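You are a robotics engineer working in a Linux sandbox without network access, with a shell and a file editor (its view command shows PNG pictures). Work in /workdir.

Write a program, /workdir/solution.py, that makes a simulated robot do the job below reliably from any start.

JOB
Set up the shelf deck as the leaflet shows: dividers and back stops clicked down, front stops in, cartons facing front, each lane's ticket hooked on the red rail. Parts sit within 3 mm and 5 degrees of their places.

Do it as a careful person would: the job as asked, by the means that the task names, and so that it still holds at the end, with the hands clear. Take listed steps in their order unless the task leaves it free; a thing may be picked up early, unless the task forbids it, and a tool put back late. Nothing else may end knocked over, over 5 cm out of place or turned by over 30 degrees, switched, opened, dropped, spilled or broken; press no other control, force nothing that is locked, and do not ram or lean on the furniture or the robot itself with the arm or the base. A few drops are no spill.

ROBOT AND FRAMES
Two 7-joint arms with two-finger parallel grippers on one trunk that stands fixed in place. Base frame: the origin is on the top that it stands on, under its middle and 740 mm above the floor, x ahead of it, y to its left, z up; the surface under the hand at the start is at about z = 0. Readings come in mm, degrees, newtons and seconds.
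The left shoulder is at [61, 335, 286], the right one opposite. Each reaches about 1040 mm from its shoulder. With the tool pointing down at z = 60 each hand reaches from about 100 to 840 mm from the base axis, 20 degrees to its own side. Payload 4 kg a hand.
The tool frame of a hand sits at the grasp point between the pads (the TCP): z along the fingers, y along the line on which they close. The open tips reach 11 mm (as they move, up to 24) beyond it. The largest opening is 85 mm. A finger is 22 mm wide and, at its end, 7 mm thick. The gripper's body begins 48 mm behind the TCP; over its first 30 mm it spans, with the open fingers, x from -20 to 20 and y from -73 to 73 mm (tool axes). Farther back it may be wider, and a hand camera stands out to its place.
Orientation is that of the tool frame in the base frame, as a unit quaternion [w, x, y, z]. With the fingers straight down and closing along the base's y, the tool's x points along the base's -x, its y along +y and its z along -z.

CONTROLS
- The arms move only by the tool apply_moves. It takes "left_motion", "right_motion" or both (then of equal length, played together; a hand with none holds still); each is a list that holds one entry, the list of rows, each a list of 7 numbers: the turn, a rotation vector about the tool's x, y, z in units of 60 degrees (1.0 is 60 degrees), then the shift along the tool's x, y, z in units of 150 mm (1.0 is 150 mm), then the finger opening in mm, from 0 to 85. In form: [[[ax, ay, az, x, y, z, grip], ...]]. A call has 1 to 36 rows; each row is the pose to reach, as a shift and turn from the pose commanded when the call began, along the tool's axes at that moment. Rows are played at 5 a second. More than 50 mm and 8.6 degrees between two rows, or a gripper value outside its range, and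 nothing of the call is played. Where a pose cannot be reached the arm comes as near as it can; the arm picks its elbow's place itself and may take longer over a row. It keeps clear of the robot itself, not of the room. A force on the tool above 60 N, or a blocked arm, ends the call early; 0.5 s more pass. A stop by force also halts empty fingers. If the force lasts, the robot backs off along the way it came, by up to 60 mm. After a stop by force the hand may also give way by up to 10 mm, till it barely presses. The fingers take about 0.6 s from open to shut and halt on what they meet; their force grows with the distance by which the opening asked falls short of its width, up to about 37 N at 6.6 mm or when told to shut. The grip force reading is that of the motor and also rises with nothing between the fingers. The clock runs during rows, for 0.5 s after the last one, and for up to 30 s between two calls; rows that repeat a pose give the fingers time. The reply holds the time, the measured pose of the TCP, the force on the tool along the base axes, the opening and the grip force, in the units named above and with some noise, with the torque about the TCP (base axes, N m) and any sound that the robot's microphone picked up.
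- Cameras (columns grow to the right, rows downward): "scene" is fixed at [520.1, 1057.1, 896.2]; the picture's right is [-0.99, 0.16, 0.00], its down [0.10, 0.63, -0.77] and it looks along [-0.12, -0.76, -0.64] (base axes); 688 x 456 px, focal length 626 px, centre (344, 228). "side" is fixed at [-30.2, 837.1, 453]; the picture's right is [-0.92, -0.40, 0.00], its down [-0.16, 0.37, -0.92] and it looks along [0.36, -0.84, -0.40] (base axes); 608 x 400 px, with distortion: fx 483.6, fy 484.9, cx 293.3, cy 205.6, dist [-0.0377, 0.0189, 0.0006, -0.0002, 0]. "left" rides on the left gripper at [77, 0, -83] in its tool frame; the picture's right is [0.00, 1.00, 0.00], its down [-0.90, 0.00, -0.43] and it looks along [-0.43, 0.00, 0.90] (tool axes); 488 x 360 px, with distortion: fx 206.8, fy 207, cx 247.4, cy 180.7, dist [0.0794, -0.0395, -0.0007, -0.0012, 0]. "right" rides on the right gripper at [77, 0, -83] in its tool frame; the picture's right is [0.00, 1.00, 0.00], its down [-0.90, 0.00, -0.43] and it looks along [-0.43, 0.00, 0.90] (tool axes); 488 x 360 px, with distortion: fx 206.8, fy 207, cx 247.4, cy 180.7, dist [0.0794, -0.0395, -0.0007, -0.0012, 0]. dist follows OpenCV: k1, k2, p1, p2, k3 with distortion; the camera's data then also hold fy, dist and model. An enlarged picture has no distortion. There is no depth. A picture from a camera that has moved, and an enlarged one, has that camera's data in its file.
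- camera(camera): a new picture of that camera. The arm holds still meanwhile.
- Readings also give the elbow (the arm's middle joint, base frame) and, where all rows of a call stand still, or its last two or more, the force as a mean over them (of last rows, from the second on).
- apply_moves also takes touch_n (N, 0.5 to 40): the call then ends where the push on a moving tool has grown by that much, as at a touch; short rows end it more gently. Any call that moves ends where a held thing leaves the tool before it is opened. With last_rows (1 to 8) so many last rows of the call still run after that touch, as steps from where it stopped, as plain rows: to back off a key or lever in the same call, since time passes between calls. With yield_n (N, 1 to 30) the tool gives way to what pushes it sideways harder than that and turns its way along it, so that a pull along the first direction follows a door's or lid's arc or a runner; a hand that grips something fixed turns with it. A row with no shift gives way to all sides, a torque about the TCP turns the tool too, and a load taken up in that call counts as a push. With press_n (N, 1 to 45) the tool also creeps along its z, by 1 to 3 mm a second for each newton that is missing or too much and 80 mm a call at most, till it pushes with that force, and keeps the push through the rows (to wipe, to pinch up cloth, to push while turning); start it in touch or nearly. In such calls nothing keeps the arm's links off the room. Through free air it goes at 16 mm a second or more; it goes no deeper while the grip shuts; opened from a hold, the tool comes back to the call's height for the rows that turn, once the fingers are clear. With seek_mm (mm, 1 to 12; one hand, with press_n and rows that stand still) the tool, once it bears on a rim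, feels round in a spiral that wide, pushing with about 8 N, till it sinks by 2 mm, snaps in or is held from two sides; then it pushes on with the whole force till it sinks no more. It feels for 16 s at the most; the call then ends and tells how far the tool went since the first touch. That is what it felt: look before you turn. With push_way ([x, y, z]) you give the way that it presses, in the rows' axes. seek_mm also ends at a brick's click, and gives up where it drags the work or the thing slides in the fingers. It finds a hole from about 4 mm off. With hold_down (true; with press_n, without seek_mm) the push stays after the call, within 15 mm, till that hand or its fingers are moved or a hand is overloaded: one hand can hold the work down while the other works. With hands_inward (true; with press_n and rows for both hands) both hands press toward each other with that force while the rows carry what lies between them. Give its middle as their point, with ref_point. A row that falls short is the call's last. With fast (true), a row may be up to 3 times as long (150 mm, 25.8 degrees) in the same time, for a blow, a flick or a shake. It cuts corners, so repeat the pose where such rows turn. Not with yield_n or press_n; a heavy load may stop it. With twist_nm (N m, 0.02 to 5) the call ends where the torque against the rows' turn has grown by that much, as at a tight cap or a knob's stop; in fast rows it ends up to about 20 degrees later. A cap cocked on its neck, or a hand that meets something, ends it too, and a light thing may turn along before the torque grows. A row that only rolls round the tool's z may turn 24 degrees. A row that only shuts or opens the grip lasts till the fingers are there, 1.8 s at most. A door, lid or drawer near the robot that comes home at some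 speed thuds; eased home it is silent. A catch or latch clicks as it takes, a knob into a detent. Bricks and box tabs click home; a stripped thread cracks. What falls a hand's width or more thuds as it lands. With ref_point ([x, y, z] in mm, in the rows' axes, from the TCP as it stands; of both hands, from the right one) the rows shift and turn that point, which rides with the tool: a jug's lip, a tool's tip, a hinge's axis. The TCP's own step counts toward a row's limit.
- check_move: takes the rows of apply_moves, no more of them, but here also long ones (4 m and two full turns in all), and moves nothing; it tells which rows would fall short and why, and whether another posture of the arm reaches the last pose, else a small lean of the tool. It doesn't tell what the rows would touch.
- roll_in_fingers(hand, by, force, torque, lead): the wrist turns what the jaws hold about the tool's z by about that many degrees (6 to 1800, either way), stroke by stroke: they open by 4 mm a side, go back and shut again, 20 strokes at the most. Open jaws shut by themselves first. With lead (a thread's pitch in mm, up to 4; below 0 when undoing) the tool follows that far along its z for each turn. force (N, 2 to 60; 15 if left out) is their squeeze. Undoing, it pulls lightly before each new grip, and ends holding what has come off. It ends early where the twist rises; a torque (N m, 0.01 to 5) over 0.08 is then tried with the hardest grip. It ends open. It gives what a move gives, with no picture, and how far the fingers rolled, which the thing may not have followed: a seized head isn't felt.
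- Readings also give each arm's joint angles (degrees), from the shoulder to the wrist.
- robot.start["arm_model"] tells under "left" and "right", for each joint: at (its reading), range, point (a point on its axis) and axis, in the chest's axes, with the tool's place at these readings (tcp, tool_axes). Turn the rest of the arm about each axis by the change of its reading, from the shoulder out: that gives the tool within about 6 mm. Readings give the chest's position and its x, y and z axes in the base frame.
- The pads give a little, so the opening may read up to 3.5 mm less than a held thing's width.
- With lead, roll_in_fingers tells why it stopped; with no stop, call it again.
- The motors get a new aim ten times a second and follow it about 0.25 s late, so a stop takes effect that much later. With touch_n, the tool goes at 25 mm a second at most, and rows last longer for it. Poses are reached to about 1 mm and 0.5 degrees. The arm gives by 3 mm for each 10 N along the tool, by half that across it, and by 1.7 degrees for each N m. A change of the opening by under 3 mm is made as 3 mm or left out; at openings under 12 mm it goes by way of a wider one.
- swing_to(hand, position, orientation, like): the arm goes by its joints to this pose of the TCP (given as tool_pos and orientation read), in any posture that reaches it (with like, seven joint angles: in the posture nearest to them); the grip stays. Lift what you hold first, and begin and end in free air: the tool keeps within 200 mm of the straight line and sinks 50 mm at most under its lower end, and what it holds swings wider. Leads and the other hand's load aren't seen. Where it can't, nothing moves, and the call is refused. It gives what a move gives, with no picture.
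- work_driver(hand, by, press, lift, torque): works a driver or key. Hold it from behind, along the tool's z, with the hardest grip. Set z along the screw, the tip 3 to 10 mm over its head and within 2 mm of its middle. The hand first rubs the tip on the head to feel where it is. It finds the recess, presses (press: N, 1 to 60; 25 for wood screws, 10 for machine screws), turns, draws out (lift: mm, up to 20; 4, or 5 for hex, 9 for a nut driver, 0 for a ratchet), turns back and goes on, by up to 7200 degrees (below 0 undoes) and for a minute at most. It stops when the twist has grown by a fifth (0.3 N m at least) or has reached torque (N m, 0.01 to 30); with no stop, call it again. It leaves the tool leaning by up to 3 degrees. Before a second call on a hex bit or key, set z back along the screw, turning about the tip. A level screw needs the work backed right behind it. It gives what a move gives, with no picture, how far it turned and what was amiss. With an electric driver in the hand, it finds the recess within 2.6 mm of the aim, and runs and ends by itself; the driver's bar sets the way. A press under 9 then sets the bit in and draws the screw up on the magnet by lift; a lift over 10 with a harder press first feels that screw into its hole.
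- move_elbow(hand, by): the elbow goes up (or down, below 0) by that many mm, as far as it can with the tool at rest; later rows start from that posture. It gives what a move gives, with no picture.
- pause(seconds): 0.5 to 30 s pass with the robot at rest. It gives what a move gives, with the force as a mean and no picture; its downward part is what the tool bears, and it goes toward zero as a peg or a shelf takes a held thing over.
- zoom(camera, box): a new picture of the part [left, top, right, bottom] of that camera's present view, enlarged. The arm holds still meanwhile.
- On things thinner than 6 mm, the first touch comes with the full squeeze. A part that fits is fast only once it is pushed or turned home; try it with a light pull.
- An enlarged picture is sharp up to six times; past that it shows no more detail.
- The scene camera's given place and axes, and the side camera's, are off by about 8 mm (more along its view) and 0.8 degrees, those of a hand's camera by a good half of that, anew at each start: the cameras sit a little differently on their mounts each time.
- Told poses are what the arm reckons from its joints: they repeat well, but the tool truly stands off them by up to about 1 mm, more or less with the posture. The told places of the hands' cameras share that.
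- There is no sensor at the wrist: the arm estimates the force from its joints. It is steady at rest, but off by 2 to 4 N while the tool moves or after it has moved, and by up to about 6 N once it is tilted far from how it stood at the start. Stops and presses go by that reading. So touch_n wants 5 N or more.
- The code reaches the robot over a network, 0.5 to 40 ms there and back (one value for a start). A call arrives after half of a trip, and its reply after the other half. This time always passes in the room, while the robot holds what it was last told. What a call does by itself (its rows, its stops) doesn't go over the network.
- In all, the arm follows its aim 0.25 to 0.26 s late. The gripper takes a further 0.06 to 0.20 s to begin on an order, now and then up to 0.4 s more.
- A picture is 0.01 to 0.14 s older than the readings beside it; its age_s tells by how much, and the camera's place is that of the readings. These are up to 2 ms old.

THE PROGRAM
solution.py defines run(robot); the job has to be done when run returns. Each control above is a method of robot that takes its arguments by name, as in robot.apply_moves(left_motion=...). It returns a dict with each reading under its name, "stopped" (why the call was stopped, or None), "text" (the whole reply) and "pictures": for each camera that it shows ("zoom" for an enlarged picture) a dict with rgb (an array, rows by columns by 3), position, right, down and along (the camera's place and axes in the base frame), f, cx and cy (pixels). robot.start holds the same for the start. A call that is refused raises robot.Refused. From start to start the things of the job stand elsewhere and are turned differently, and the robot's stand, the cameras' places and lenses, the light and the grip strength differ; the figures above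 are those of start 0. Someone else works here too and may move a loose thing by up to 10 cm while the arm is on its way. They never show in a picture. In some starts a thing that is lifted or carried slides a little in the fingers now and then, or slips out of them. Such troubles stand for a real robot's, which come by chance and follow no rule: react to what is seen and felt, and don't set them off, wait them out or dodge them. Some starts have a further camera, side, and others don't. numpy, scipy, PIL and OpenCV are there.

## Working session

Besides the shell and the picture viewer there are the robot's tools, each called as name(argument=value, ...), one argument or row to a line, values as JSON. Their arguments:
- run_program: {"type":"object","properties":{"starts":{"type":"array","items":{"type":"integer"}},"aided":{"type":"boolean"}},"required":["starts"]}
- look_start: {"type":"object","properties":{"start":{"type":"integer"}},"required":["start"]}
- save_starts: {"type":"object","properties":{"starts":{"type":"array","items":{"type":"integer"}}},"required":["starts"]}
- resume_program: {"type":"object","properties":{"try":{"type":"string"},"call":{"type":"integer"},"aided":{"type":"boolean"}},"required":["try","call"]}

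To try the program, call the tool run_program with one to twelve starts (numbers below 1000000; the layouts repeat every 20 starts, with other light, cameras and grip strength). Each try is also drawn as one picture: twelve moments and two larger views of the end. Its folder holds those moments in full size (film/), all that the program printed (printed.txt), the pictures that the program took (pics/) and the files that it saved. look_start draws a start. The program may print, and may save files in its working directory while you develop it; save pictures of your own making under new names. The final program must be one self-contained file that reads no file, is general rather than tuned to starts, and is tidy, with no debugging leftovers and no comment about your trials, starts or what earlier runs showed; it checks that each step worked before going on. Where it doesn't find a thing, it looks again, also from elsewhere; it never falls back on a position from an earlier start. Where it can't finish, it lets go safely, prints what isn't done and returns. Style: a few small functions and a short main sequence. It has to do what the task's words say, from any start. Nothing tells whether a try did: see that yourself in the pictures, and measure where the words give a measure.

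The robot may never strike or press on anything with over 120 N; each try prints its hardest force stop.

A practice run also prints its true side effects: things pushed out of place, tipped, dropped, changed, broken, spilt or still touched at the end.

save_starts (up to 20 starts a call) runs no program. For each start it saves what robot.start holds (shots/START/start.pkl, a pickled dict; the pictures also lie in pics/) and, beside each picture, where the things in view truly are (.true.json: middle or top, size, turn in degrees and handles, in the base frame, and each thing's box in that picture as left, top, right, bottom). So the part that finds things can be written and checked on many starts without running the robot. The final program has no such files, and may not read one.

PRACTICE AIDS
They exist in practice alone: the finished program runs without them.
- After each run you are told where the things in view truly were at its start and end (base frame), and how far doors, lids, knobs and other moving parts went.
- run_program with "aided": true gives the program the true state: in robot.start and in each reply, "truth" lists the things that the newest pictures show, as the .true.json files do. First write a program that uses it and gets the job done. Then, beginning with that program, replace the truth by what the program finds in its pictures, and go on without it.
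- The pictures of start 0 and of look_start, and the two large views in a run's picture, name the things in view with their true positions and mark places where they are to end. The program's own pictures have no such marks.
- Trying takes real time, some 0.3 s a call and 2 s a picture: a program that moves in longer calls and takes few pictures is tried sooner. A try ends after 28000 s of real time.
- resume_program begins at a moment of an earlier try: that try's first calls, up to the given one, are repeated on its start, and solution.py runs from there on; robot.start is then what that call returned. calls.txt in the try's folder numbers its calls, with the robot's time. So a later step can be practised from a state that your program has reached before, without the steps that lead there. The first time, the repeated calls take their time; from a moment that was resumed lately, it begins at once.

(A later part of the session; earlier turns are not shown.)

```bash
cd /workdir && cat dev/src/30_vision.py dev/src/35_search.py
```

```text
# ---------------------------------------------------------------- pictures

def camera_pose(picture):
    T = pose(*picture["position"])
    T[:3, :3] = Rotation.from_matrix(np.c_[picture["right"], picture["down"], picture["along"]]).as_matrix()
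    return T


class View:
    """A picture without distortion, and the camera that took it."""

    def __init__(self, picture, arm):
        self.f, self.centre = picture["f"], np.array([picture["cx"], picture["cy"]]) - 0.5
        self.rgb = np.ascontiguousarray(picture["rgb"])
        self.valid = np.ones(self.rgb.shape[:2], np.uint8)
        if "dist" in picture:
            K = np.array([[self.f, 0, self.centre[0]], [0, self.f, self.centre[1]], [0, 0, 1]])
            lens = K.copy()
            lens[1, 1] = picture["fy"]
            maps = cv2.initUndistortRectifyMap(lens, np.array(picture["dist"]), None, K, self.rgb.shape[1::-1], cv2.CV_32FC1)
            self.rgb = cv2.remap(self.rgb, *maps, cv2.INTER_CUBIC, borderMode=cv2.BORDER_REPLICATE)
            self.valid = cv2.remap(self.valid, *maps, cv2.INTER_NEAREST)
        self.valid = cv2.erode(self.valid, np.ones((7, 7)), borderValue=0)
        self.log = cv2.GaussianBlur(np.log(self.rgb.astype(np.float32) + 15), (0, 0), 0.8)
        self.arm, self.told, self.edge_maps = arm, arm.shift @ camera_pose(picture), {}
        self.hands = [(hand_shape(round(a.gap), whole=a is not arm), a.tool) for a in (arm, arm.other)]

    @property
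    def camera(self):
        return self.told @ self.arm.mount

    def project(self, points, camera=None):
        q = apply(inverse(self.camera if camera is None else camera), points)
        return self.f * q[..., :2] / np.maximum(q[..., 2:], 1.0) + self.centre

    def scale(self, point):
        """Pixels per mm at a point."""
        return self.f / max(apply(inverse(self.camera), point)[2], 20.0)

    def lookup(self, image, points):
        """The values of a map of this picture at some points; the border's for those beyond it."""
        u, v = np.rint(self.project(points)).astype(int).T
        return image[v.clip(0, image.shape[0] - 1), u.clip(0, image.shape[1] - 1)]

    def shows(self, points, others=()):
        """Which points lie in the picture and are hidden neither by the hands nor by other things."""
        ok = self.lookup(self.valid, points) > 0
        for shape, T, margin in [(*hand, 0.5) for hand in self.hands] + [(*other, -0.05) for other in others]:
            back = inverse(T)
            ok &= ~shape.hides(apply(back, points), apply(back, self.camera[:3, 3]), margin)
        return ok

    def free(self):
        """The pixels that the hands leave free."""
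        u, v = np.meshgrid(*(np.arange(2, n, 4) for n in self.valid.shape[::-1]))
        rays = np.c_[(np.c_[u.ravel(), v.ravel()] - self.centre) / self.f, np.ones(u.size)]
        free = self.shows(apply(self.camera, 500 * rays)).reshape(u.shape).astype(np.float32)
        return cv2.resize(cv2.erode(free, np.ones((3, 3))), self.valid.shape[::-1])

    def tints(self):
        """Brightness, red against blue and green against both, each measured from the table's."""
        tints = self.log @ np.float32([[1 / 3, 1, -0.5], [1 / 3, 0, 1], [1 / 3, -1, -0.5]])
        spots = spread_over(np.arange(100, 650, 15), np.arange(-500, 560, 15), [0])[:, :3, 3]
        table = self.lookup(tints, spots[self.shows(spots)])
        return tints - np.float32([np.percentile(table[:, 0], 35), *np.median(table[:, 1:], axis=0)])

    def contours(self):
        """For each pixel, how clearly an edge passes through it, and the angle of that edge's normal."""
        gx, gy = (cv2.Sobel(self.log, cv2.CV_32F, *order, scale=1 / 8) for order in ((1, 0), (0, 1)))
        xx, yy, xy = (cv2.blur((a * b).mean(2), (3, 3)) for a, b in ((gx, gx), (gy, gy), (gx, gy)))
        return np.clip((np.hypot(xx - yy, 2 * xy) ** 0.5 - 0.008) / 0.03, 0, 1), 0.5 * np.arctan2(2 * xy, xx - yy)

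    def without(self, bodies):
        """A copy whose contours leave out the hands and the edges of some bodies."""
        mask = np.zeros(self.valid.shape, np.uint8)
        for shape, T in bodies:
            use = shape.seen_from(apply(inverse(T), self.camera[:3, 3]))
            ends = np.stack([self.project(apply(T, (shape.points + k * shape.tangents)[use])) for k in (-4, 4)], 1)
            cv2.polylines(mask, ends.clip(-999, 1999).round().astype(np.int32), False, 1, round(3 + 2 * self.scale(T[:3, 3])))
        view = copy.copy(self)
        view.contours, view.edge_maps = (self.contours[0] * (1 - mask) * self.free, self.contours[1]), {}
        return view

    def likeness(self, colour):
        mean, spread = np.float32(COLOURS[colour])
        return np.exp(-0.125 * (((self.tints - mean) / spread) ** 2).sum(2) ** 2)


class Edges:
    """For the visible edge points of a shape at a pose, the edges found beside them in a view."""

    def __init__(self, shape, T, view, reach, others=()):
        points = apply(T, shape.points)
        use = shape.seen_from(apply(inverse(T), view.camera[:3, 3])) & view.shows(points, others)
        self.view, self.count, self.scale = view, use.sum(), view.scale(points.mean(0))
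        self.points, self.normals, self.found = np.zeros((0, 3)), np.zeros((0, 2)), np.zeros((0, 2))
        if not self.count:
            return
        uv = view.project(points[use])
        along = view.project(apply(T, shape.points + 0.01 * shape.tangents)[use]) - uv
        along /= np.linalg.norm(along, axis=1, keepdims=True) + 1e-12
        across = along[:, ::-1] * [-1, 1]
        radius = max(2.0, reach * self.scale)
        s = np.arange(-int(2 * radius) - 2, int(2 * radius) + 3) / 2
        lines = [(uv[:, None] + e * along[:, None] + s[:, None] * across[:, None]).astype(np.float32) for e in (-1.5, 0, 1.5)]
        profile = np.mean([cv2.remap(view.log, xy, None, cv2.INTER_LINEAR, borderMode=cv2.BORDER_REPLICATE) for xy in lines], 0)
        g = 2 * np.sqrt((np.gradient(profile, axis=1) ** 2).mean(2))
        peak = (g[:, 1:-1] >= g[:, :-2]) & (g[:, 1:-1] >= g[:, 2:]) & (g[:, 1:-1] > 0.012)
        merit = peak * np.sqrt(g[:, 1:-1]) * np.exp(-(s[1:-1] / radius) ** 2)
        i, k = np.arange(len(uv)), merit.argmax(1) + 1
        before, at, after = g[i, k - 1], g[i, k], g[i, k + 1]
        shift = s[k] + 0.25 * (before - after) / np.minimum(before - 2 * at + after, -1e-9)
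        hit = merit.max(1) > 0
        self.points, self.normals, self.found = shape.points[use][hit], across[hit], (uv + shift[:, None] * across)[hit]

    def errors(self, T, camera=None):
        """How far, in mm, the shape's edges at pose T miss the found ones."""
        uv = self.view.project(apply(T, self.points), camera)
        return ((uv - self.found) * self.normals).sum(1) / self.scale


def solve(errors, x, sigma, spread):
    """Robust least squares, from x on, for small corrections whose expected sizes are sigma (0: fixed).

    Neighbouring edge points err alike, so that each counts for a fraction of a measurement."""
    sigma, x = np.array(sigma, float), x.copy()
    free = np.flatnonzero(sigma)
    for _ in range(4):
        e = errors(x)
        J = np.array([errors(x + 0.01 * np.eye(len(x))[k]) - e for k in free]).T / 0.01
        w = 1 / (1 + (e / spread) ** 2) / max(spread, 0.3) ** 2 / 12
        prior = np.diag(sigma[free] ** -2.0)
        x[free] -= np.linalg.solve(J.T * w @ J + prior, J.T * w @ e + prior @ x[free])
    return x


def fit(shape, T, views, sigma, reach=3.0, others=(), pivot=None):
    """Pull a shape onto the edges in the views. Its pose may change along and about the pivot's axes.

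    Returns the pose and the share of its visible edge points that have an edge on them."""
    pivot = T if pivot is None else pivot
    start = inverse(pivot) @ T
    x = np.zeros(6)
    for r in [reach * 0.7 ** k for k in range(12) if reach * 0.7 ** k > 0.7] + [0.7, 0.7]:
        edges = [Edges(shape, T, view, r, others) for view in views]
        if sum(len(e.points) for e in edges) < 8:
            return T, 0.0
        spread = max(r / 4, 0.4 / max(e.scale for e in edges))
        x = solve(lambda v: np.concatenate([e.errors(pivot @ twist(v) @ start) for e in edges]), x, sigma, spread)
        T = pivot @ twist(x) @ start
    hits = sum((np.abs(e.errors(T)) < max(0.5, 1.0 / e.scale)).sum() for e in edges)
    return T, hits / sum(e.count for e in edges)


def edge_maps(view, tolerance):
    """For eight directions, how clearly an edge of that direction passes within tolerance pixels."""
    strength, angle = view.contours
    disc = cv2.getStructuringElement(cv2.MORPH_ELLIPSE, (2 * int(tolerance / 2) + 1,) * 2)
    maps = [cv2.dilate(strength * np.square(np.square(np.square(np.sin(angle - k * np.pi / 8)))), disc) for k in range(8)]
    return np.dstack([cv2.GaussianBlur(m, (0, 0), max(tolerance / 3, 0.5)) for m in maps]).astype(np.float16)


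def edge_scores(shape, poses, view, tolerance, count=100):
    """How well the edges in a view bear out each of many poses of a shape, from 0 to 1."""
    pixels = round(tolerance * view.scale(poses[:, :3, 3].mean(0)))
    if pixels not in view.edge_maps:
        view.edge_maps[pixels] = edge_maps(view, pixels)
    maps = view.edge_maps[pixels]
    pick = np.linspace(0, len(shape.points) - 1, count).astype(int)
    points, tangents, n1, n2 = (a[pick].astype(np.float32) for a in (shape.points, shape.tangents, shape.n1, shape.n2))
    h, w = view.valid.shape
    scores = []
    for M in np.array_split((inverse(view.camera) @ poses).astype(np.float32), len(poses) // 4000 + 1):
        turn = M[:, :3, :3].transpose(0, 2, 1)
        q, d = points @ turn + M[:, None, :3, 3], tangents @ turn
        facing = np.minimum((n1 @ turn * q).sum(2), (n2 @ turn * q).sum(2)) < 0
        xy = q[..., :2] / np.maximum(q[..., 2:], 1)
        along = d[..., :2] - xy * d[..., 2:]
        k = np.rint(np.arctan2(along[..., 1], along[..., 0]) * 8 / np.pi).astype(int) % 8
        u, v = np.rint(view.f * xy + view.centre).astype(int).transpose(2, 0, 1)
        inside = (u >= 0) & (u < w) & (v >= 0) & (v < h)
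        value = np.where(inside, maps[v * inside, u * inside, k], 0.15)
        scores.append((value * facing).sum(1) / np.maximum(facing.sum(1), 1))
    return np.concatenate(scores)


def spread_over(xs, ys, yaws, rest=np.eye(4)):
    """All poses with these places and turns on the top, for one way of resting on it."""
    poses = np.repeat(np.array([pose(yaw=a) @ rest for a in yaws])[None], len(xs) * len(ys), axis=0)
    poses[:, :, :2, 3] += np.stack(np.meshgrid(xs, ys), -1).reshape(-1, 1, 2)
    return poses.reshape(-1, 4, 4)
ON_TOP = (5, 5, 0, 0, 0, 5)


def carve(views, images, low, size, step):
    """For a grid of points, the sum of one map from each view at the pixels that show them."""
    volume = np.zeros((size[2], size[1], size[0]), np.float32)
    for view, image in zip(views, images):
        K = np.array([[view.f, 0, view.centre[0]], [0, view.f, view.centre[1]], [0, 0, 1]])
        P = K @ (inverse(view.camera) @ pose(*low))[:3] * [step, step, step, 1]
        for k, layer in enumerate(volume):
            layer += cv2.warpPerspective(image, np.c_[P[:, :2], P[:, 3] + k * P[:, 2]], tuple(size[:2]), flags=cv2.WARP_INVERSE_MAP | 1)
    return volume.T


def colour_volume(views, colour, *grid):
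    """For a grid of points, the share of the views that show a colour there."""
    seen = carve(views, [view.free for view in views], *grid)
    return carve(views, [view.likeness(colour) * view.free for view in views], *grid) / np.maximum(seen, 2.5)


def colour_guesses(shape, colour, views, area, rests, known, step=4.0):
    """The poses at which a shape fills a patch of a colour best. Rests are its ways of lying on the top."""
    inside, outside = shape.probes
    rim = np.ceil(np.linalg.norm(outside - inside[0], axis=1).max() / step).astype(int) + 1
    low = np.array([area[0], area[2], 0]) - step * np.array([rim, rim, 0])
    top = max(apply(rest, outside)[:, 2].max() for rest in rests)
    size = np.array([area[1] - area[0] + 2 * rim * step, area[3] - area[2] + 2 * rim * step, top + 2 * step]) / step
    volume = colour_volume(views, colour, low, size.astype(int), step)
    poses, scores = [], []
    for rest in rests:
        layer = round(apply(rest, inside[0])[2] / step)
        cells = np.argwhere(volume[rim:-rim, rim:-rim, layer] > 0.4) + rim
        cells = np.c_[cells, np.full(len(cells), layer)]
        for other, T in known:
            cells = cells[other.distance(apply(inverse(T), low + step * cells)) > 0]
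        for yaw in range(0, 360, 4) if len(cells) else ():
            T = pose(yaw=yaw) @ rest
            T[:2, 3] -= apply(T, inside[0])[:2]
            shares = []
            for probes in (inside, outside):
                x, y, z = np.rint(apply(T, probes) / step).astype(int).T
                shares.append(volume[cells[:, :1] + x[z >= 0], cells[:, 1:2] + y[z >= 0], z[z >= 0]].mean(1))
            score = shares[0] - 0.7 * shares[1]
            for k in score.argsort()[-150:]:
                poses.append(T + np.outer([*(low + step * cells[k])[:2], 0, 0], [0, 0, 0, 1]))
                scores.append(score[k])
    return np.reshape(poses, (-1, 4, 4)), np.array(scores)


def best_views(shape, T, views, count):
    points = apply(T, shape.probes[0])
    return sorted(views, key=lambda view: -view.lookup(view.free, points).mean() ** 2 * view.f / np.linalg.norm(view.camera[:3, 3] - points[0]))[:count]


def edge_guesses(shape, views, area, rests, yaws, step):
    """Poses all over an area, with how well the edges in the views bear them out."""
    poses = np.vstack([spread_over(np.arange(*area[:2], step), np.arange(*area[2:], step), yaws, rest) for rest in rests])
    return poses, np.mean([edge_scores(shape, poses, view, step) for view in views], axis=0)


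def candidates(shape, poses, scores, views, count, known=(), sigma=ON_TOP, reach=4):
    """Of many guesses, the one that fits best at each of the likeliest places, with its merit; the best come first."""
    middles, scores, found = poses[:, :3] @ [*shape.middle, 1], scores.copy(), []
    while len(found) < count and len(scores) and scores.max() > 0.15:
        distances = np.linalg.norm(middles - middles[scores.argmax()], axis=1)
        near = np.flatnonzero(distances < 22)
        near = near[scores[near].argsort()[-1500:]]
        close = best_views(shape, poses[near[-1]], views, 5)
        edges = np.mean([edge_scores(shape, poses[near], view, reach) for view in close[:4]], axis=0)
        k = near[(scores[near] * edges ** 2).argmax()]
        T, quality = fit(shape, poses[k], close, sigma, reach, known, pose(*middles[k]))
        found.append((quality * np.sqrt(max(scores[k], 0)), T))
        scores[distances < 16] = 0
    return sorted(found, key=lambda f: -f[0])


def edges_in_space(views, known, low, size, step):
    """Grid cells off the known bodies in which the views' edges meet, with the edges' direction and weight there."""
    cells = np.argwhere(carve(views, [view.contours[0] for view in views], low, size, step) > 1.5)
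    points, planes = low + step * cells, np.zeros((len(cells), 3, 3))
    for view in views:
        strength, angle = (view.lookup(image, points) for image in view.contours)
        q, across = apply(inverse(view.camera), points), np.c_[np.cos(angle), np.sin(angle)]
        normals = np.c_[across, -(across * q[:, :2]).sum(1) / q[:, 2]] @ view.camera[:3, :3].T
        planes += np.sqrt(strength)[:, None, None] * normals[:, :, None] * normals[:, None] / (normals ** 2).sum(1)[:, None, None]
    values, vectors = np.linalg.eigh(planes)
    weights = np.clip(values.sum(1) - 2, 0, None) ** 2 * np.exp(-values[:, 0] / 0.008)
    use = np.flatnonzero(weights > 0.1)
    for shape, T in known:
        use = use[shape.distance(apply(inverse(T), points[use])) > 1.5]
    return cells[use], vectors[use, :, 0], weights[use]


def tumbled_guesses(shape, views, known, point, radius, step, count=80000):
    """Poses of any tilt near a point that lay one of a shape's edges along an edge in space; the likeliest of them."""
    low, size = np.array([point[0] - radius, point[1] - radius, 1]), (np.array([2 * radius, 2 * radius, 180]) / step).astype(int)
    cells, directions, weights = edges_in_space(views, known, low, size, step)
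    if not len(cells):
        return np.zeros((0, 4, 4))
    volume = np.zeros(size + 2, np.float32)
    volume[tuple(cells.T + 1)] = np.minimum(weights, 3)
    volume = ndimage.gaussian_filter(ndimage.maximum_filter(volume, 2), 1)
    random = np.random.default_rng(0)
    k, j = random.choice(len(cells), count, p=weights / weights.sum()), random.choice(len(shape.points), count)

    def frames(x):
        y = np.cross(x, random.normal(size=x.shape))
        y /= np.linalg.norm(y, axis=1, keepdims=True)
        return np.stack([x, y, np.cross(x, y)], 1)

    poses = np.tile(np.eye(4), (count, 1, 1))
    poses[:, :3, :3] = frames(directions[k] * random.choice([-1, 1], (count, 1))).transpose(0, 2, 1) @ frames(shape.tangents[j])
    poses[:, :3, 3] = low + step * cells[k] - np.einsum("nij,nj->ni", poses[:, :3, :3], shape.points[j])
    poses = poses[(poses[:, 2, :3] @ shape.corners.T).min(1) + poses[:, 2, 3] > -6]
    outline = random.choice(shape.points, 60) @ poses[:, :3, :3].transpose(0, 2, 1) + poses[:, None, :3, 3]
    scores = volume[tuple(np.rint((outline - low) / step + 1).astype(int).clip(0, size + 1).T)].mean(0)
    return poses[scores.argsort()[-3000:]]


def sharpen(shape, poses, views, count):
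    """Shake many guesses into line with the edges in the views, and return some of the best that differ."""
    random, middle = np.random.default_rng(0), pose(*shape.middle)
    for tolerance in (5, 4, 3, 2, 2):
        scores = np.mean([edge_scores(shape, poses, view, tolerance, 60) for view in views], axis=0)
        outlines, best = shape.points[::len(shape.points) // 12] @ poses[:, :3, :3].transpose(0, 2, 1) + poses[:, None, :3, 3], []
        while len(best) < 2 * count * tolerance and scores.max() > 0:
            best.append(poses[scores.argmax()])
            scores[np.linalg.norm(outlines - outlines[scores.argmax()], axis=2).mean(1) < 6] = 0
        shakes = random.normal(0, 0.4 * tolerance, (80, 6)) * np.repeat([1, 60 / np.linalg.norm(shape.half)], 3)
        shakes = np.array([middle @ twist(v) @ inverse(middle) for v in shakes] + [np.eye(4)])
        poses = (np.reshape(best, (-1, 1, 4, 4)) @ shakes).reshape(-1, 4, 4)
    return best[:count]


def print_match(faces, T, views, others):
    """How well the colourless labels on a thing's faces show in the views: below 0 where they should and don't."""
    total = 0.0
    for (points, normal, marked), view in itertools.product(faces, views):
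        points = apply(T, points)
        ray = view.camera[:3, 3] - points.mean(0)
        facing = T[:3, :3] @ normal @ ray / np.linalg.norm(ray)
        seen = view.shows(points, others) if facing > 0.2 else np.zeros(len(points), bool)
        if min((seen & marked).sum(), (seen & ~marked).sum()) > 30:
            tint = view.lookup(view.log, points[seen])
            pale = tint.min(1) - tint.max(1)
            total += facing * seen.mean() * (np.nan_to_num(np.corrcoef(pale, marked[seen])[0, 1]) - 0.3)
    return total
```

```bash
cd /workdir && cat dev/src/40_arm.py dev/src/45_scene.py
```

```text
# ---------------------------------------------------------------- arms

DOWN = pose(pitch=180)
UPPER_ARM, FOREARM, WRIST = 421.0, 314.0, 310.0
ELBOW_UP = [0, 0, 0, 105, 0, 75, 0]


class Failed(Exception):
    """A step did not work."""


class Blocked(Failed):
    """No grasp does for a part as things stand."""


class Unseen(Failed):
    """A thing is nowhere to be seen."""


class Missing(Failed):
    """A thing is not where it was thought to be."""

    def __init__(self, thing):
        super().__init__(f"a {thing.kind.name} is not where it was")
        self.thing = thing


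def lean_and_turn(T):
    """A tool's lean from straight down, as a rotation vector, and its turn about its own axis."""
    axis = np.array([T[1, 2], -T[0, 2], 0])
    lean = np.degrees(np.arctan2(np.linalg.norm(axis), -T[2, 2])) * axis / (np.linalg.norm(axis) + 1e-12)
    return lean, heading(twist(np.r_[0, 0, 0, -lean]) @ T @ DOWN)


class Arm:
    def __init__(self, robot, name):
        self.robot, self.name, self.side = robot, name, 1 if name == "left" else -1
        self.other = self.load = self.grasp = None
        self.mishaps = []           # tool poses at which something went wrong
        self.shift = np.eye(4)      # from the pose that the arm tells to the one that it has
        self.read(robot.start)
        self.shoulder = np.add(robot.start["chest position"], robot.start["arm_model"][name]["point"][1])
        self.rest = pose(340, 400 * self.side, 330, 180) @ DOWN
        self.aside = pose(300, 700 * self.side, 350, 180 + 45 * self.side) @ DOWN
        self.grip, self.mount, self.lens = 85.0, np.eye(4), robot.start["pictures"][name]
        self.eye = inverse(self.tool) @ camera_pose(self.lens)

    def read(self, reply):
        told = pose(*reply[self.name + "_tool_pos"])
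        told[:3, :3] = Rotation.from_quat(np.roll(reply[self.name + "_orientation"], -1)).as_matrix()
        self.gap, self.squeeze = reply[self.name + "_finger_gap"], reply[self.name + "_gripper_force"]
        self.joints, self.elbow, self.force = reply[self.name + "_joint angles"], reply[self.name + "_elbow"], reply[self.name + "_ft_force"]  #DEV
        self.locate(self.shift @ told)

    def locate(self, tool):
        self.tool = tool
        if self.load:
            self.load.pose = tool @ inverse(self.grasp.pose)

    def correct(self, error):
        self.shift = error @ self.shift
        self.locate(error @ self.tool)

    def bodies(self, T=None):
        """The hand, and what it holds, with the tool at a pose."""
        T = self.tool if T is None else T
        hand = [(hand_shape(round(max(self.gap, self.grip))), T)]
        return hand + [(self.load.shape, T @ inverse(self.grasp.pose))] if self.load else hand

    def strain(self, T):
        """How awkward a pose is for this arm with its elbow up; endless where it is out of reach."""
        x, y, z = spine = (T[:3, 3] - np.outer([120, 220, WRIST], T[:3, 2])).T
        distance = np.linalg.norm(spine[:, -1] - self.shoulder)
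        column = np.hypot(x - self.shoulder[0], abs(y) - abs(self.shoulder[1]))[z < 420].min(initial=999)
        trunk = np.hypot(x - 25 + z / 4, y).min()
        bend, roll = self.wrist(T)
        if not (255 < distance < 715 and 12 < bend < 112 and abs(roll) < 165 and column > 122 and trunk > 75):
            return np.inf
        excess = [(self.side * roll - 100) / 40, (-self.side * roll - 60) / 40, (bend - 90) / 15, (30 - bend) / 12,
                  (300 - distance) / 30, (distance - 620) / 60, (-self.side * T[1, 3] - 50) / 150,
                  (160 - column) / 20, (130 - trunk) / 25]
        return (np.maximum(excess, 0) ** 2).sum()

    def risk(self, T):
        """The cost of a pose near those at which something went wrong; endless after two mishaps like it."""
        angles = [offset(mishap, T)[1] for mishap in self.mishaps if np.linalg.norm((mishap - T)[:2, 3]) < 40]
        alike = sum(angle < 25 for angle in angles)
        return 8 * alike + 4 * len(angles) if alike < 2 else np.inf

    def wrist(self, T):
        """The wrist's bend, and its roll from the middle of its range, with the elbow up."""
        reach = T[:3, 3] - WRIST * T[:3, 2] - self.shoulder
        distance = np.linalg.norm(reach)
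        out = reach / distance
        up = np.array([0, 0, 1]) - out * out[2]
        cosine = min(max((distance ** 2 + FOREARM ** 2 - UPPER_ARM ** 2) / (2 * distance * FOREARM), -1), 1)
        x, y, z = (cosine * out - np.sqrt(1 - cosine ** 2) * up / np.linalg.norm(up)) @ T[:3, :3]
        return np.degrees([np.arctan2(np.hypot(x, y), z), np.arctan2(y, x)])

    def line(self, A, B, step=40.0):
        """Poses from A to B. The tool turns the way round that keeps the wrist off its stop."""
        (lean0, turn0), (lean1, turn1) = lean_and_turn(A), lean_and_turn(B)
        options = []
        for turn in (turn1 - turn0) % 360 - np.array([0, 360]):
            shift, angle = B[:3, 3] - A[:3, 3], abs(turn) + np.linalg.norm(lean1 - lean0)
            count = int(max(np.linalg.norm(shift) / step, angle / 7.5)) + 1
            poses = [twist(np.r_[A[:3, 3] + t * shift, lean0 + t * (lean1 - lean0)]) @ pose(yaw=turn0 + t * turn) @ DOWN
                     for t in np.arange(count + 1) / count]
            if abs(turn) < 20:
                return poses[1:]
            rolls = np.unwrap([self.wrist(T)[1] for T in poses], period=360)
            options.append((abs(rolls[-1]) > 180, abs(turn), poses[1:]))
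        return min(options, key=lambda option: option[:2])[2]

    def motion(self, poses):
        scale = np.array([150, 150, 150, 60, 60, 60])
        rows = [[*np.roll(untwist(inverse(self.tool) @ T) / scale, 3).tolist(), float(self.grip)] for T in poses]
        return {self.name + "_motion": [rows]}

    def can_follow(self, poses):
        some = poses[::-len(poses) // 30][::-1]
        return self.name + " hand would fall short" not in self.robot.check_move(**self.motion(some))

    def holds(self):
        return self.squeeze > 3 and self.gap > 1.5

    def follow(self, reply):
        """Take in the readings of both arms, and notice if a hand has lost its load."""
        for arm in (self.other, self):
            arm.read(reply)
        for arm in (self.other, self):
            if arm.load and not arm.holds():
                fallen, self.load, self.other.load = arm.load, None, None
                note("  SLIPPED", arm.tool, arm.gap, arm.squeeze)  #DEV
                raise Missing(fallen)
        return reply

    def play(self, poses, **options):
        """Move through poses, in as many calls as they need. Returns the last reply."""
        for k in range(0, len(poses), 35):
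            rows = poses[k:k + 35]
            reply = self.follow(self.robot.apply_moves(**self.motion(rows + rows[-1:]), **options))
            if options and reply["stopped"]:
                break
            if reply["stopped"] or offset(self.tool, rows[-1])[0] > 25:
                note("  HELD", reply["text"][:400])  #DEV
                self.mishaps.append(poses[-1])
                raise Failed(f"the {self.name} arm was held up")
        return reply

    def move(self, target, step=40.0, **options):
        return self.play(self.line(self.tool, target, step), **options)

    def fingers(self, opening):
        self.grip = opening
        self.play([self.tool] * 2)

    def press(self, force, **options):
        """Push straight down with a force, and tell whether something clicked."""
        reply = self.play([self.tool] * 2, press_n=force, push_way=(-self.tool[2, :3]).tolist(), **options)
        return any(sound in str(reply.get("heard")) for sound in ("snap", "click"))

    def swing_to_rest(self):
        """Go to the pose of rest by the joints, which brings the elbow up."""
        if self.tool[2, 3] < self.rest[2, 3] - 20:
            self.move(raised(self.tool, self.rest[2, 3] - self.tool[2, 3]))
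        turn = np.roll(Rotation.from_matrix(self.rest[:3, :3]).as_quat(), 1)
        with contextlib.suppress(self.robot.Refused):
            self.follow(self.robot.swing_to(hand=self.name, position=self.rest[:3, 3].tolist(), orientation=turn.tolist(), like=ELBOW_UP))

    def viewpoint(self, point, azimuth, tilt, distance):
        """The tool's pose for a look at a point, tilted from straight down toward an azimuth."""
        return pose(*point, yaw=azimuth) @ pose(pitch=-tilt) @ pose(yaw=90, roll=180) @ pose(z=-distance) @ inverse(self.eye)

    def faces(self, point):
        x, y, z = apply(inverse(self.tool @ self.eye), point)
        return np.hypot(x, y) < 1.2 * z

    def look(self, points=None, margin=0.0):
        """A whole picture, or one enlarged to some points with a margin in mm."""
        if points is None:
            return View(self.robot.camera(camera=self.name)["pictures"][self.name], self)
        lens, size = self.lens, np.array(self.lens["rgb"].shape[1::-1])
        q = apply(inverse(self.tool @ self.eye @ self.mount), points)
        q[:, 2] = np.maximum(q[:, 2], np.maximum(np.hypot(q[:, 0], q[:, 1]) / 1.5, 20))
        K = np.array([[lens["f"], 0, lens["cx"]], [0, lens.get("fy", lens["f"]), lens["cy"]], [0, 0, 1]])
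        uv = cv2.projectPoints(q, np.zeros(3), np.zeros(3), K, np.array(lens.get("dist", [0.0] * 5)))[0].reshape(-1, 2)
        low, high = uv.min(0).clip(0, size), uv.max(0).clip(0, size)
        half = size / 2 * np.clip(((high - low + 2 * margin * lens["f"] / q[:, 2].mean()) / size).max(), 1 / 6, 1)
        middle = np.clip((low + high) / 2, half, size - half)
        reply = self.robot.zoom(camera=self.name, box=[int(v) for v in (*(middle - half), *(middle + half))])
        return View(reply["pictures"]["zoom"], self)
# ---------------------------------------------------------------- getting about

class Scene:
    """The two arms and what is known of the things round them."""

    def __init__(self, robot):
        self.robot, self.things, self.lost, self.deck = robot, [], [], None
        self.left, self.right = self.arms = Arm(robot, "left"), Arm(robot, "right")
        self.left.other, self.right.other = self.right, self.left
        self.posts = [(COLUMN, pose(*arm.shoulder[:2])) for arm in self.arms] + [(TRUNK, np.eye(4))]

    def add(self, kind, T, colour=None):
        self.things.append(Thing(kind, colour, T, origin=T))
        return self.things[-1]

    def lose(self, thing):
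        self.lost.append(thing)
        self.things = [t for t in self.things if t is not thing or t is self.deck]

    def occupant(self, kind, place):
        return next((t for t in self.things if t.kind is kind and t.seat is not None and offset(t.seat, place)[0] < 1), None)

    def loose_parts(self):
        return [thing for thing in self.things if thing.kind.grasps and thing.seat is None]

    def nearest_first(self, point):
        return sorted(self.arms, key=lambda arm: -arm.side * point[1])

    def move_deck(self, T):
        shift = T @ inverse(self.deck.pose)
        for thing in self.things:
            if thing is self.deck or thing.seat is not None:
                thing.pose = shift @ thing.pose

    def bodies(self, *but):
        return [(thing.shape, thing.pose) for thing in self.things if thing not in but]

    def overhead(self, bodies, T, margin=20.0):
        """A tool pose raised so far that the bodies which go with it pass over all the parts."""
        held = [arm.load for arm in self.arms]
        tops = [t.corners[:, 2].max() for t in self.things if t.kind is not LEAFLETS and t not in held]
        lowest = min(apply(U, shape.corners)[:, 2].min() for shape, U in bodies)
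        return raised(T, max(0.0, max(tops + [100.0]) + margin - lowest))

    def room(self, arm, T, limit):
        """How far, up to a limit, a hand and its load stay from the leaflet, the robot's posts and the other hand."""
        tall = [(t.shape, t.pose) for t in self.things if t.kind is LEAFLETS] + self.posts + arm.other.bodies()
        return min(gap_between(shape, U, tall, limit) for shape, U in arm.bodies(T))


def hands_clear(poses, other_tool, margin):
    """Whether an open hand that goes through some poses keeps its distance from the other hand."""
    return all(gap_between(hand_shape(85), T, [(hand_shape(85), other_tool)], margin) >= margin for T in poses)


def routes(scene, arm, target):
    """Ways up, across and down to a pose: the plain one first, then higher ones and ones that bow outward."""
    level = max(scene.overhead(arm.bodies(pose(z=-T[2, 3]) @ T), np.eye(4))[2, 3]
                for T in [arm.tool] + arm.line(arm.tool, target, 100))
    limit = min(scene.room(arm, arm.tool, 30), scene.room(arm, target, 30)) - 5
    for extra, bow in ((0, 0), (60, 0), (30, 100), (130, 0), (30, -100)):
        A, B = (raised(T, max(0, level + extra - T[2, 3])) for T in (arm.tool, target))
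        across = arm.line(A, B)
        if bow:
            via = pose(x=bow) @ across[len(across) // 2]
            across = arm.line(A, via) + arm.line(via, B)
        up = arm.line(arm.tool, A, 30) + [A] if A[2, 3] > arm.tool[2, 3] + 1 else []
        down = [B] + arm.line(B, target, 30) if B[2, 3] > target[2, 3] + 1 else []
        if limit > 0 and all(scene.room(arm, T, limit) >= limit for T in up + across + down):
            yield up + across + down


def go(scene, arm, target):
    """Take the first route that the arm can follow, and tell whether there was one."""
    if not hands_clear([target], arm.other.tool, 30):
        return False
    for route in itertools.islice(routes(scene, arm, target), 3):
        if arm.can_follow(route):
            arm.play(route)
            note("  go", arm.name, target[:3, 3], len(route), offset(arm.tool, target), arm.wrist(arm.tool), arm.joints, arm.elbow[2])  #DEV
            return True
    return False


def withdraw(scene, arm):
    """Lift an empty hand clear of the parts, and only then open it wide."""
    arm.move(scene.overhead(arm.bodies(), arm.tool), 25)
    arm.fingers(85)


def unwind(scene, arm):
    if offset(arm.tool, arm.rest)[0] > 10:
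        go(scene, arm, arm.rest)
    arm.swing_to_rest()
    note("  unwound", arm.name, arm.joints)  #DEV


def park(scene, arm):
    if offset(arm.tool, arm.aside)[0] > 10:
        unwind(scene, arm)
        go(scene, arm, arm.aside)


def get_to(scene, arm, target):
    """Go to a pose. Where that fails, get the other arm out of the way, and then this one into its plain posture."""
    for remedy, hindrance in ((park, arm.other), (unwind, arm)):
        if go(scene, arm, target):
            return True
        remedy(scene, hindrance)
    return go(scene, arm, target)


def travel(scene, arm, target):
    if not get_to(scene, arm, target):
        arm.mishaps.append(target)
        raise Failed(f"the {arm.name} arm finds no way")


def make_room(scene, arm, poses, margin=30):
    """See to it that an arm can go through some poses, and park the other if that is in the way."""
    if not (hands_clear(poses, arm.other.tool, margin) and arm.can_follow(poses)):
        park(scene, arm.other)
        if not arm.can_follow(poses):
            arm.mishaps.append(poses[-1])
            raise Failed(f"the {arm.name} arm does not get there")
```

```bash
cd /workdir && cat dev/src/50_survey.py dev/src/55_recover.py
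```

```text
# ---------------------------------------------------------------- finding the things

# Places of the tool (x, y, z, turn) for looking round, in the deck's frame, and whether the deck is in full view.
LOOKOUTS = {"left": [(-20, 50, 300, 0, True), (60, -30, 220, 90, True), (20, 130, 280, 180, True), (-20, 0, 220, 270, True),
                     (10, 330, 280, 250, False), (30, 290, 280, 100, False)],
            "right": [(70, -340, 300, 110, False), (60, -30, 220, 90, True), (20, -130, 280, 180, True), (-70, -240, 300, -160, False),
                      (150, -220, 300, -90, False), (-20, 0, 220, -90, True), (0, -130, 280, -10, True), (100, -300, 300, -40, False)]}
UPRIGHT = [np.eye(4)]
LANE_COLOURS = ("pink", "green", "blue")


def surroundings(point, radius):
    return point[0] - radius, point[0] + radius, point[1] - radius, point[1] + radius


def spot_deck(views, point, radius):
    """The deck's pose near a point, or None."""
    if views:
        guesses = edge_guesses(DECK, views[:3], surroundings(point, radius), UPRIGHT, range(-32, 33, 4), 8)
        for merit, T in candidates(DECK, *guesses, views, 2, sigma=(10, 10, 10, 1, 1, 5), reach=8):
            note("deck", merit, T)  #DEV
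            if merit > 0.3:
                return pose(*T[:2, 3], yaw=heading(T))


def find_deck(scene, arm):
    for x, y in ((330, 120), (400, -80), (450, 300), (520, 100)):
        if get_to(scene, arm, pose(x, y, 300) @ DOWN) and (T := spot_deck([arm.look()], (x, y), 180)) is not None:
            return scene.add(DECKS, T)
    raise Failed("the deck is not in sight")


def calibrate(arm, views, deck):
    """Work out how a hand's camera sits on its mount from views all round the deck. Returns the deck's pose."""
    def errors(x, edges):
        return [e.errors(deck @ twist(x[6:]), e.view.told @ twist(x[:6])) for e in edges]

    x = np.zeros(12)
    for radius, step in ((20, 4), (8, 2), (0, 2)):
        edges, T = [], deck @ twist(x[6:])
        for view in views:
            near = np.arange(-radius, radius + 1, step)
            poses = spread_over(T[0, 3] + near, T[1, 3] + near, [heading(T)])
            best = poses[edge_scores(DECK, poses, view, step).argmax()]
            edges.append(Edges(DECK, fit(DECK, best, [view], (10, 10, 10, 1, 1, 1), 1.5 * step)[0], view, 0.7))
        for spread in (10, 2, 0.3):
            x = solve(lambda v: np.concatenate(errors(v, edges)), x, (6, 6, 6, 0.6, 0.6, 0.6, 20, 20, 0.3, 0.05, 0.05, 3), spread)
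        arm.mount = twist(x[:6])
    misses = [np.median(np.abs(e)) if len(e) else np.inf for e in errors(x, edges)]
    note("mount", arm.name, x[:6], deck @ twist(x[6:]), misses)  #DEV
    if sum(miss < 0.4 for miss in misses) < 3:
        raise Failed(f"the views of the {arm.name} camera do not agree")
    return deck @ twist(x[6:])


def look_round(scene, arm):
    """Whole views of the work from many sides, taken with a camera that is calibrated on the way."""
    views, close = [], []
    for x, y, z, turn, sees_deck in LOOKOUTS[arm.name]:
        if go(scene, arm, scene.deck.pose @ pose(x, y, z, turn) @ DOWN):
            views.append(arm.look())
            if sees_deck:
                close.append(arm.look(scene.deck.corners, 25))
    scene.deck.pose = calibrate(arm, close, scene.deck.pose)
    return views


def look_about(scene, point, radius, turn=0):
    """Whole views of a place from several sides, and views enlarged to a radius round it."""
    wholes, zooms = [], []
    for tilt, arm in itertools.product((25, 45), [arm for arm in scene.nearest_first(point) if not arm.load]):
        spots = [arm.viewpoint(point, azimuth + turn, tilt, 250 + radius / 2) for azimuth in range(0, 360, 60)]
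        spots = [T for T in spots if arm.strain(T) < 8 and gap_between(hand_shape(85), T, scene.bodies(), 15) >= 15]
        for T in sorted(spots, key=lambda T: arm.wrist(T)[1]):
            if len(wholes) < 5 and get_to(scene, arm, T):
                wholes.append(arm.look())
                zooms.append(arm.look([point], radius))
    return wholes, zooms


def spot(kind, colour, count, views, area, rests, known):
    """The poses of up to so many things of a kind, other than the known ones."""
    found = []
    if kind is LEAFLETS:
        guesses = edge_guesses(LEAFLET, best_views(LEAFLET, pose(np.mean(area[:2]), np.mean(area[2:])), views, 3), area, rests, range(-25, 26, 3), 10)
        options = candidates(LEAFLET, *guesses, views, 3, known, (10, 10, 0, 0, 0, 3), 10)
    elif colour is None:
        options = candidates(kind.shape, *edge_guesses(kind.shape, views[:4], area, rests, range(0, 360, 10), 4), views, 8, known)
    else:
        options = candidates(kind.shape, *colour_guesses(kind.shape, colour, views, area, rests, known), views, 2 * count + 3, known)
    for merit, T in options:
        inside = apply(T, kind.shape.probes[0])
        apart = all((shape.distance(apply(inverse(U), inside)) < 3 * (shape is kind.shape)).mean() < 0.25 for shape, U in known)
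        note("   option", kind.name, colour, merit, T, apart) if apart else None  #DEV
        if apart and merit > 0.3 and len(found) < count:
            found.append(T)
            known.append((kind.shape, T))
    return found


def find(scene, kind, colour, count, views, area, rests):
    """Add so many things of a kind to the scene. Where the views don't show them, look again from elsewhere."""
    found = []
    for attempt in range(3):
        found += [scene.add(kind, T, colour) for T in spot(kind, colour, count - len(found), views, area, rests, scene.bodies())]
        if len(found) == count:
            return found
        x0, x1, y0, y1 = area
        for y in np.linspace(y0, y1, 2 * round((y1 - y0) / 400) + 1)[1::2] if attempt < 2 else ():
            views += look_about(scene, ((x0 + x1) / 2, y, 30), 150 - 80 * attempt, 30 * attempt)[0]
    raise Failed(f"a {kind.name} is not in sight")


def face_front(scene, thing, views):
    """Flip a thing's frame to agree with its print in these and earlier views. Returns how sure that is."""
    poses = [thing.pose @ flip for flip in thing.kind.flips]
    if thing.proof is None:
        thing.proof = np.array([0.05 * T[0, 0] + 0.3 * T[2, 2] for T in poses])
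    thing.proof += [print_match(thing.kind.prints, T, views, scene.bodies(thing)) for T in poses]
    best = thing.proof.argmax()
    thing.pose, thing.proof = poses[best], thing.proof[np.arange(len(poses)) ^ best]
    note("   print", thing.kind.name, thing.colour, thing.pose, best, thing.proof)  #DEV
    return thing.proof[0] - thing.proof[1:].max()


def make_sure_of_front(scene, thing, views):
    """Tell a thing's front from its back, with closer looks where the views leave that in doubt."""
    sure = face_front(scene, thing, views)
    for arm, turn in itertools.product(scene.nearest_first(thing.middle), (0, 180, 35, -35, 145, -145)):
        T = arm.viewpoint(thing.middle, heading(thing.pose) + turn, 42, 330)
        if sure < 0.4 and not arm.load and arm.strain(T) < 5 and go(scene, arm, T):
            sure = face_front(scene, thing, [arm.look(thing.corners, 15)])


def lane_order(view, leaflet, others):
    """The colours of the lanes from left to right in the leaflet's pictures of the cartons, or None if unclear."""
    y, z = (a.ravel() for a in np.meshgrid(np.arange(-50, 50), np.arange(105, 163)))
    orders = set()
    for panel in (0, -135):
        points = apply(leaflet @ LEAFLET_FACE, np.c_[0 * y, y + panel, z])
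        seen = view.shows(points, others)
        if seen.mean() > 0.8:
            tints = view.lookup(view.tints, points[seen])[:, 1:]
            tints -= np.median(tints, axis=0)
            masks = {c: (np.abs(tints - COLOURS[c][0][1:]) < 1.8 * np.array(COLOURS[c][1][1:])).all(1) for c in LANE_COLOURS}
            note("   panel", panel, [(c, m.sum(), np.median(y[seen][m])) for c, m in masks.items()])  #DEV
            if min(mask.sum() for mask in masks.values()) > 40:
                orders.add(tuple(sorted(masks, key=lambda c: -np.median(y[seen][masks[c]]))))
    return orders.pop() if len(orders) == 1 else None


def read_leaflet(scene, leaflet):
    panels = apply(leaflet.pose @ LEAFLET_FACE, box(0, 0, -190, 55, 100, 170))
    for arm, turn in itertools.product(scene.arms, (10, -10, 25)):
        if get_to(scene, arm, arm.viewpoint(panels.mean(0), heading(leaflet.pose) + turn, 45, 380)):
            order = lane_order(arm.look(panels, 40), leaflet.pose, scene.bodies(leaflet))
            if order:
                return order
    raise Failed("the leaflet cannot be read")


def take_stock(scene, views):
    """Find the leaflet, the racks and all the parts."""
    x, y = scene.deck.pose[:2, 3]
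    table = x - 300, x + 340, y - 480, y + 480
    find(scene, LEAFLETS, None, 1, views, (x + 120, x + 330, y - 250, y + 250), UPRIGHT)
    for colour in LANE_COLOURS:
        find(scene, CARTONS, colour, 2, views, table, UPRIGHT)
    find(scene, DIVIDERS, "grey", 4, views, table, UPRIGHT)
    find(scene, BACK_STOPS, "black", 3, views, table, UPRIGHT + [pose(z=20, pitch=-90)])
    rack, = find(scene, SLOT_RACKS, "wood", 1, views, table, UPRIGHT)
    for along in (-78, 0, 78):
        scene.add(FRONT_STOPS, rack.pose @ pose(0, along, RIDING_HEIGHTS[FRONT_STOPS]))
    rack, = find(scene, HOOK_RACKS, "wood", 1, views, table, UPRIGHT)
    hooked = [pose(z=RIDING_HEIGHTS[TICKETS])]
    tickets = [find(scene, TICKETS, c, 1, views, surroundings(rack.middle, 130), hooked)[0] for c in LANE_COLOURS]
    rack.pose = pose(*np.mean([t.middle for t in tickets], axis=0)[:2], yaw=heading(tickets[0].pose))


def survey(scene):
    """Find everything, and return the colours of the lanes from left to right."""
    for arm in sorted(scene.arms, key=lambda arm: -abs(arm.tool[1, 3])):
        arm.swing_to_rest()
    scene.deck = find_deck(scene, scene.left)
    views = look_round(scene, scene.left)
    park(scene, scene.left)
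    views += look_round(scene, scene.right)
    park(scene, scene.right)
    take_stock(scene, views)
    for thing in scene.things:
        if thing.kind.prints:
            make_sure_of_front(scene, thing, views)
    return read_leaflet(scene, scene.things[1])
# ---------------------------------------------------------------- finding things again

FREELY = (3, 3, 3, 5, 5, 5)


def check_parts(scene, views):
    """Count as lost the parts that some views should show clearly, and don't."""
    for part in [t for t in scene.things if t.kind.grasps and (t.seat is None or t.kind.prints)]:
        points, others = apply(part.pose, part.shape.points), scene.bodies(part)
        clear = [view for view in views if view.shows(points, others).mean() > 0.6][:4]
        if len(clear) > 1 and part not in [arm.load for arm in scene.arms]:
            quality = fit(part.shape, part.pose, clear, (2, 2, 0.5, 1, 1, 2), 3, others, pose(*part.middle))[1]
            note("   check", part.kind.name, part.middle, quality, len(clear))  #DEV
            if quality < 0.3:
                scene.lose(part)


def follow_rack(scene, part, views):
    """If the rack that a part rode on is no longer where it was, find it, and with it all its riders."""
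    for rack in [t for t in scene.things if t.kind is RACKS.get(part.kind)]:
        riders = [t for t in scene.things + [part] if gap_between(t.shape, t.pose, [(rack.shape, rack.pose)], 3) < 3]
        others = scene.bodies(*riders)
        if part in riders and fit(rack.shape, rack.pose, best_views(rack.shape, rack.pose, views, 3), ON_TOP, 3, others)[1] < 0.35:
            for T in spot(rack.kind, rack.colour, 1, views, surroundings(rack.middle, 130), UPRIGHT, others):
                shift = min((T, T @ HALF_TURN), key=lambda U: offset(U, rack.pose)[1]) @ inverse(rack.pose)
                note("MOVED rack", shift)  #DEV
                for thing in riders:
                    thing.pose = shift @ thing.pose


def judge(part, T, wholes, zooms, known):
    """Fit a part from a guess at its pose. Returns how well the views bear that out, and the pose."""
    shape, views = part.shape, best_views(part.shape, T, zooms + wholes, 5)
    T, quality = fit(shape, T, views, FREELY, 3, known, T @ pose(*shape.middle))
    inside = apply(T, shape.probes[0])
    depths = np.min([inside[:, 2]] + [other.distance(apply(inverse(U), inside)) for other, U in known], axis=0)
    if (depths < -1).mean() > 0.35 or gap_between(shape, T, known, apply(T, shape.corners)[:, 2].min()) > 6:
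        return 0.0, T
    merit = quality * np.mean([edge_scores(shape, T[None], view, 1.5)[0] for view in views])
    if part.colour not in (None, "grey"):
        merit *= min(1.0, 0.2 + 2 * np.mean([view.lookup(view.likeness(part.colour), inside) for view in wholes]))
    return merit, T


def likely_poses(scene, part, guesses, point, radius, wholes, zooms):
    """Poses at different places that a lost part may have, with their merits; the best come first."""
    shape, known = part.shape, scene.bodies()
    wholes, zooms = ([view.without(known) for view in views] for views in (wholes, zooms))
    views, area = (wholes, surroundings(point, 2 * radius)) if part.colour else (zooms, surroundings(point, radius))
    rests = resting_poses(shape) + [pose(z=z) for kind, z in RIDING_HEIGHTS.items() if kind is part.kind]
    guesses = guesses + spot(part.kind, part.colour, 3, views, area, rests, scene.bodies())
    guesses += sharpen(shape, tumbled_guesses(shape, zooms, known, point, radius, max(1.2, radius / 65)), zooms, 6)
    found = []
    for merit, T in sorted((judge(part, T, wholes, zooms, known) for T in guesses), key=lambda pair: -pair[0]):
        if all(np.linalg.norm(apply(T, shape.middle) - apply(U, shape.middle)) > 25 for _, U in found):
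            found.append((merit, T))
    turned = [judge(part, found[0][1] @ turn, wholes, zooms, known) for turn in lookalikes(shape)]
    scores = [merit * (1 + np.tanh(print_match(part.kind.prints, T, zooms, known) / 2) / 2) for merit, T in turned]
    note("   likely", [merit for merit, _ in found], "turned", [merit for merit, _ in turned], scores)  #DEV
    return [turned[np.argmax(scores)]] + found[1:]


def settled(shape, T):
    """A measured pose, made true to the top or the deck if the shape lies flat on it."""
    for rest, level in itertools.product(resting_poses(shape), (0, DECK_TOP)):
        U = pose(yaw=heading(T @ inverse(rest)), z=level) @ rest
        U[:2, 3] += (apply(T, shape.middle) - apply(U, shape.middle))[:2]
        if np.linalg.norm(apply(T, shape.corners) - apply(U, shape.corners), axis=1).max() < 2.2:
            return U
    return T


def sightings(scene, part, point):
    """Poses that a lost part may have near a point, seen from afar and then from close by, with their merits."""
    wholes, zooms = look_about(scene, point, 120)
    stash(scene, part, [v for pair in zip(wholes, zooms) for v in pair])  #DEV
    if len(wholes) > 1:
        follow_rack(scene, part, wholes)
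        check_parts(scene, zooms)
        for merit, T in likely_poses(scene, part, [part.pose, part.origin], point, 130, wholes, zooms)[:3]:
            middle, radius = apply(T, part.shape.middle), np.linalg.norm(part.shape.half) + 20
            wholes, zooms = look_about(scene, middle, radius, 30) if merit > 0.1 else ([], [])
            if len(wholes) > 1:
                stash(scene, dataclasses.replace(part, pose=T), [v for pair in zip(wholes, zooms) for v in pair])  #DEV
                yield likely_poses(scene, part, [T], middle, radius, wholes, zooms)[0]


def search_points(scene, thing):
    """Where a thing was, and then places all round that."""
    ring = [apply(pose(*thing.middle[:2], 20, azimuth), [190, 0, 0]) for azimuth in range(0, 360, 60)]
    return [np.r_[thing.middle[:2], 20]] + sorted(ring, key=lambda point: abs(point[0] - scene.deck.pose[0, 3]))


def find_part_again(scene, part):
    best, T = 0.2, None
    for merit, U in (seen for point in search_points(scene, part) for seen in sightings(scene, part, point)):
        note("  sighting", merit, U)  #DEV
        if merit > best:
            best, T = merit, settled(part.shape, U)
        if best > 0.33:
            break
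    if T is None:
        raise Unseen(f"a {part.kind.name} is not in sight")
    note("FOUND AGAIN", part.kind.name, T, best)  #DEV
    if part.seat is not None and not is_near(part.kind, T, scene.deck.pose @ part.seat):
        part.seat = None
    part.pose, part.proof = T, np.eye(len(part.kind.flips) or 1)[0]
    scene.things.append(part)


def find_again(scene, thing):
    """Find a thing that was moved or has fallen."""
    for arm in scene.arms:
        if not arm.load and arm.grip < 85:
            withdraw(scene, arm)
    if thing is not scene.deck:
        return find_part_again(scene, thing)
    for point in search_points(scene, thing):
        if (T := spot_deck(look_about(scene, point, 150)[0], point, 130)) is not None:
            return scene.move_deck(T)
    raise Unseen("the deck is not in sight")
```

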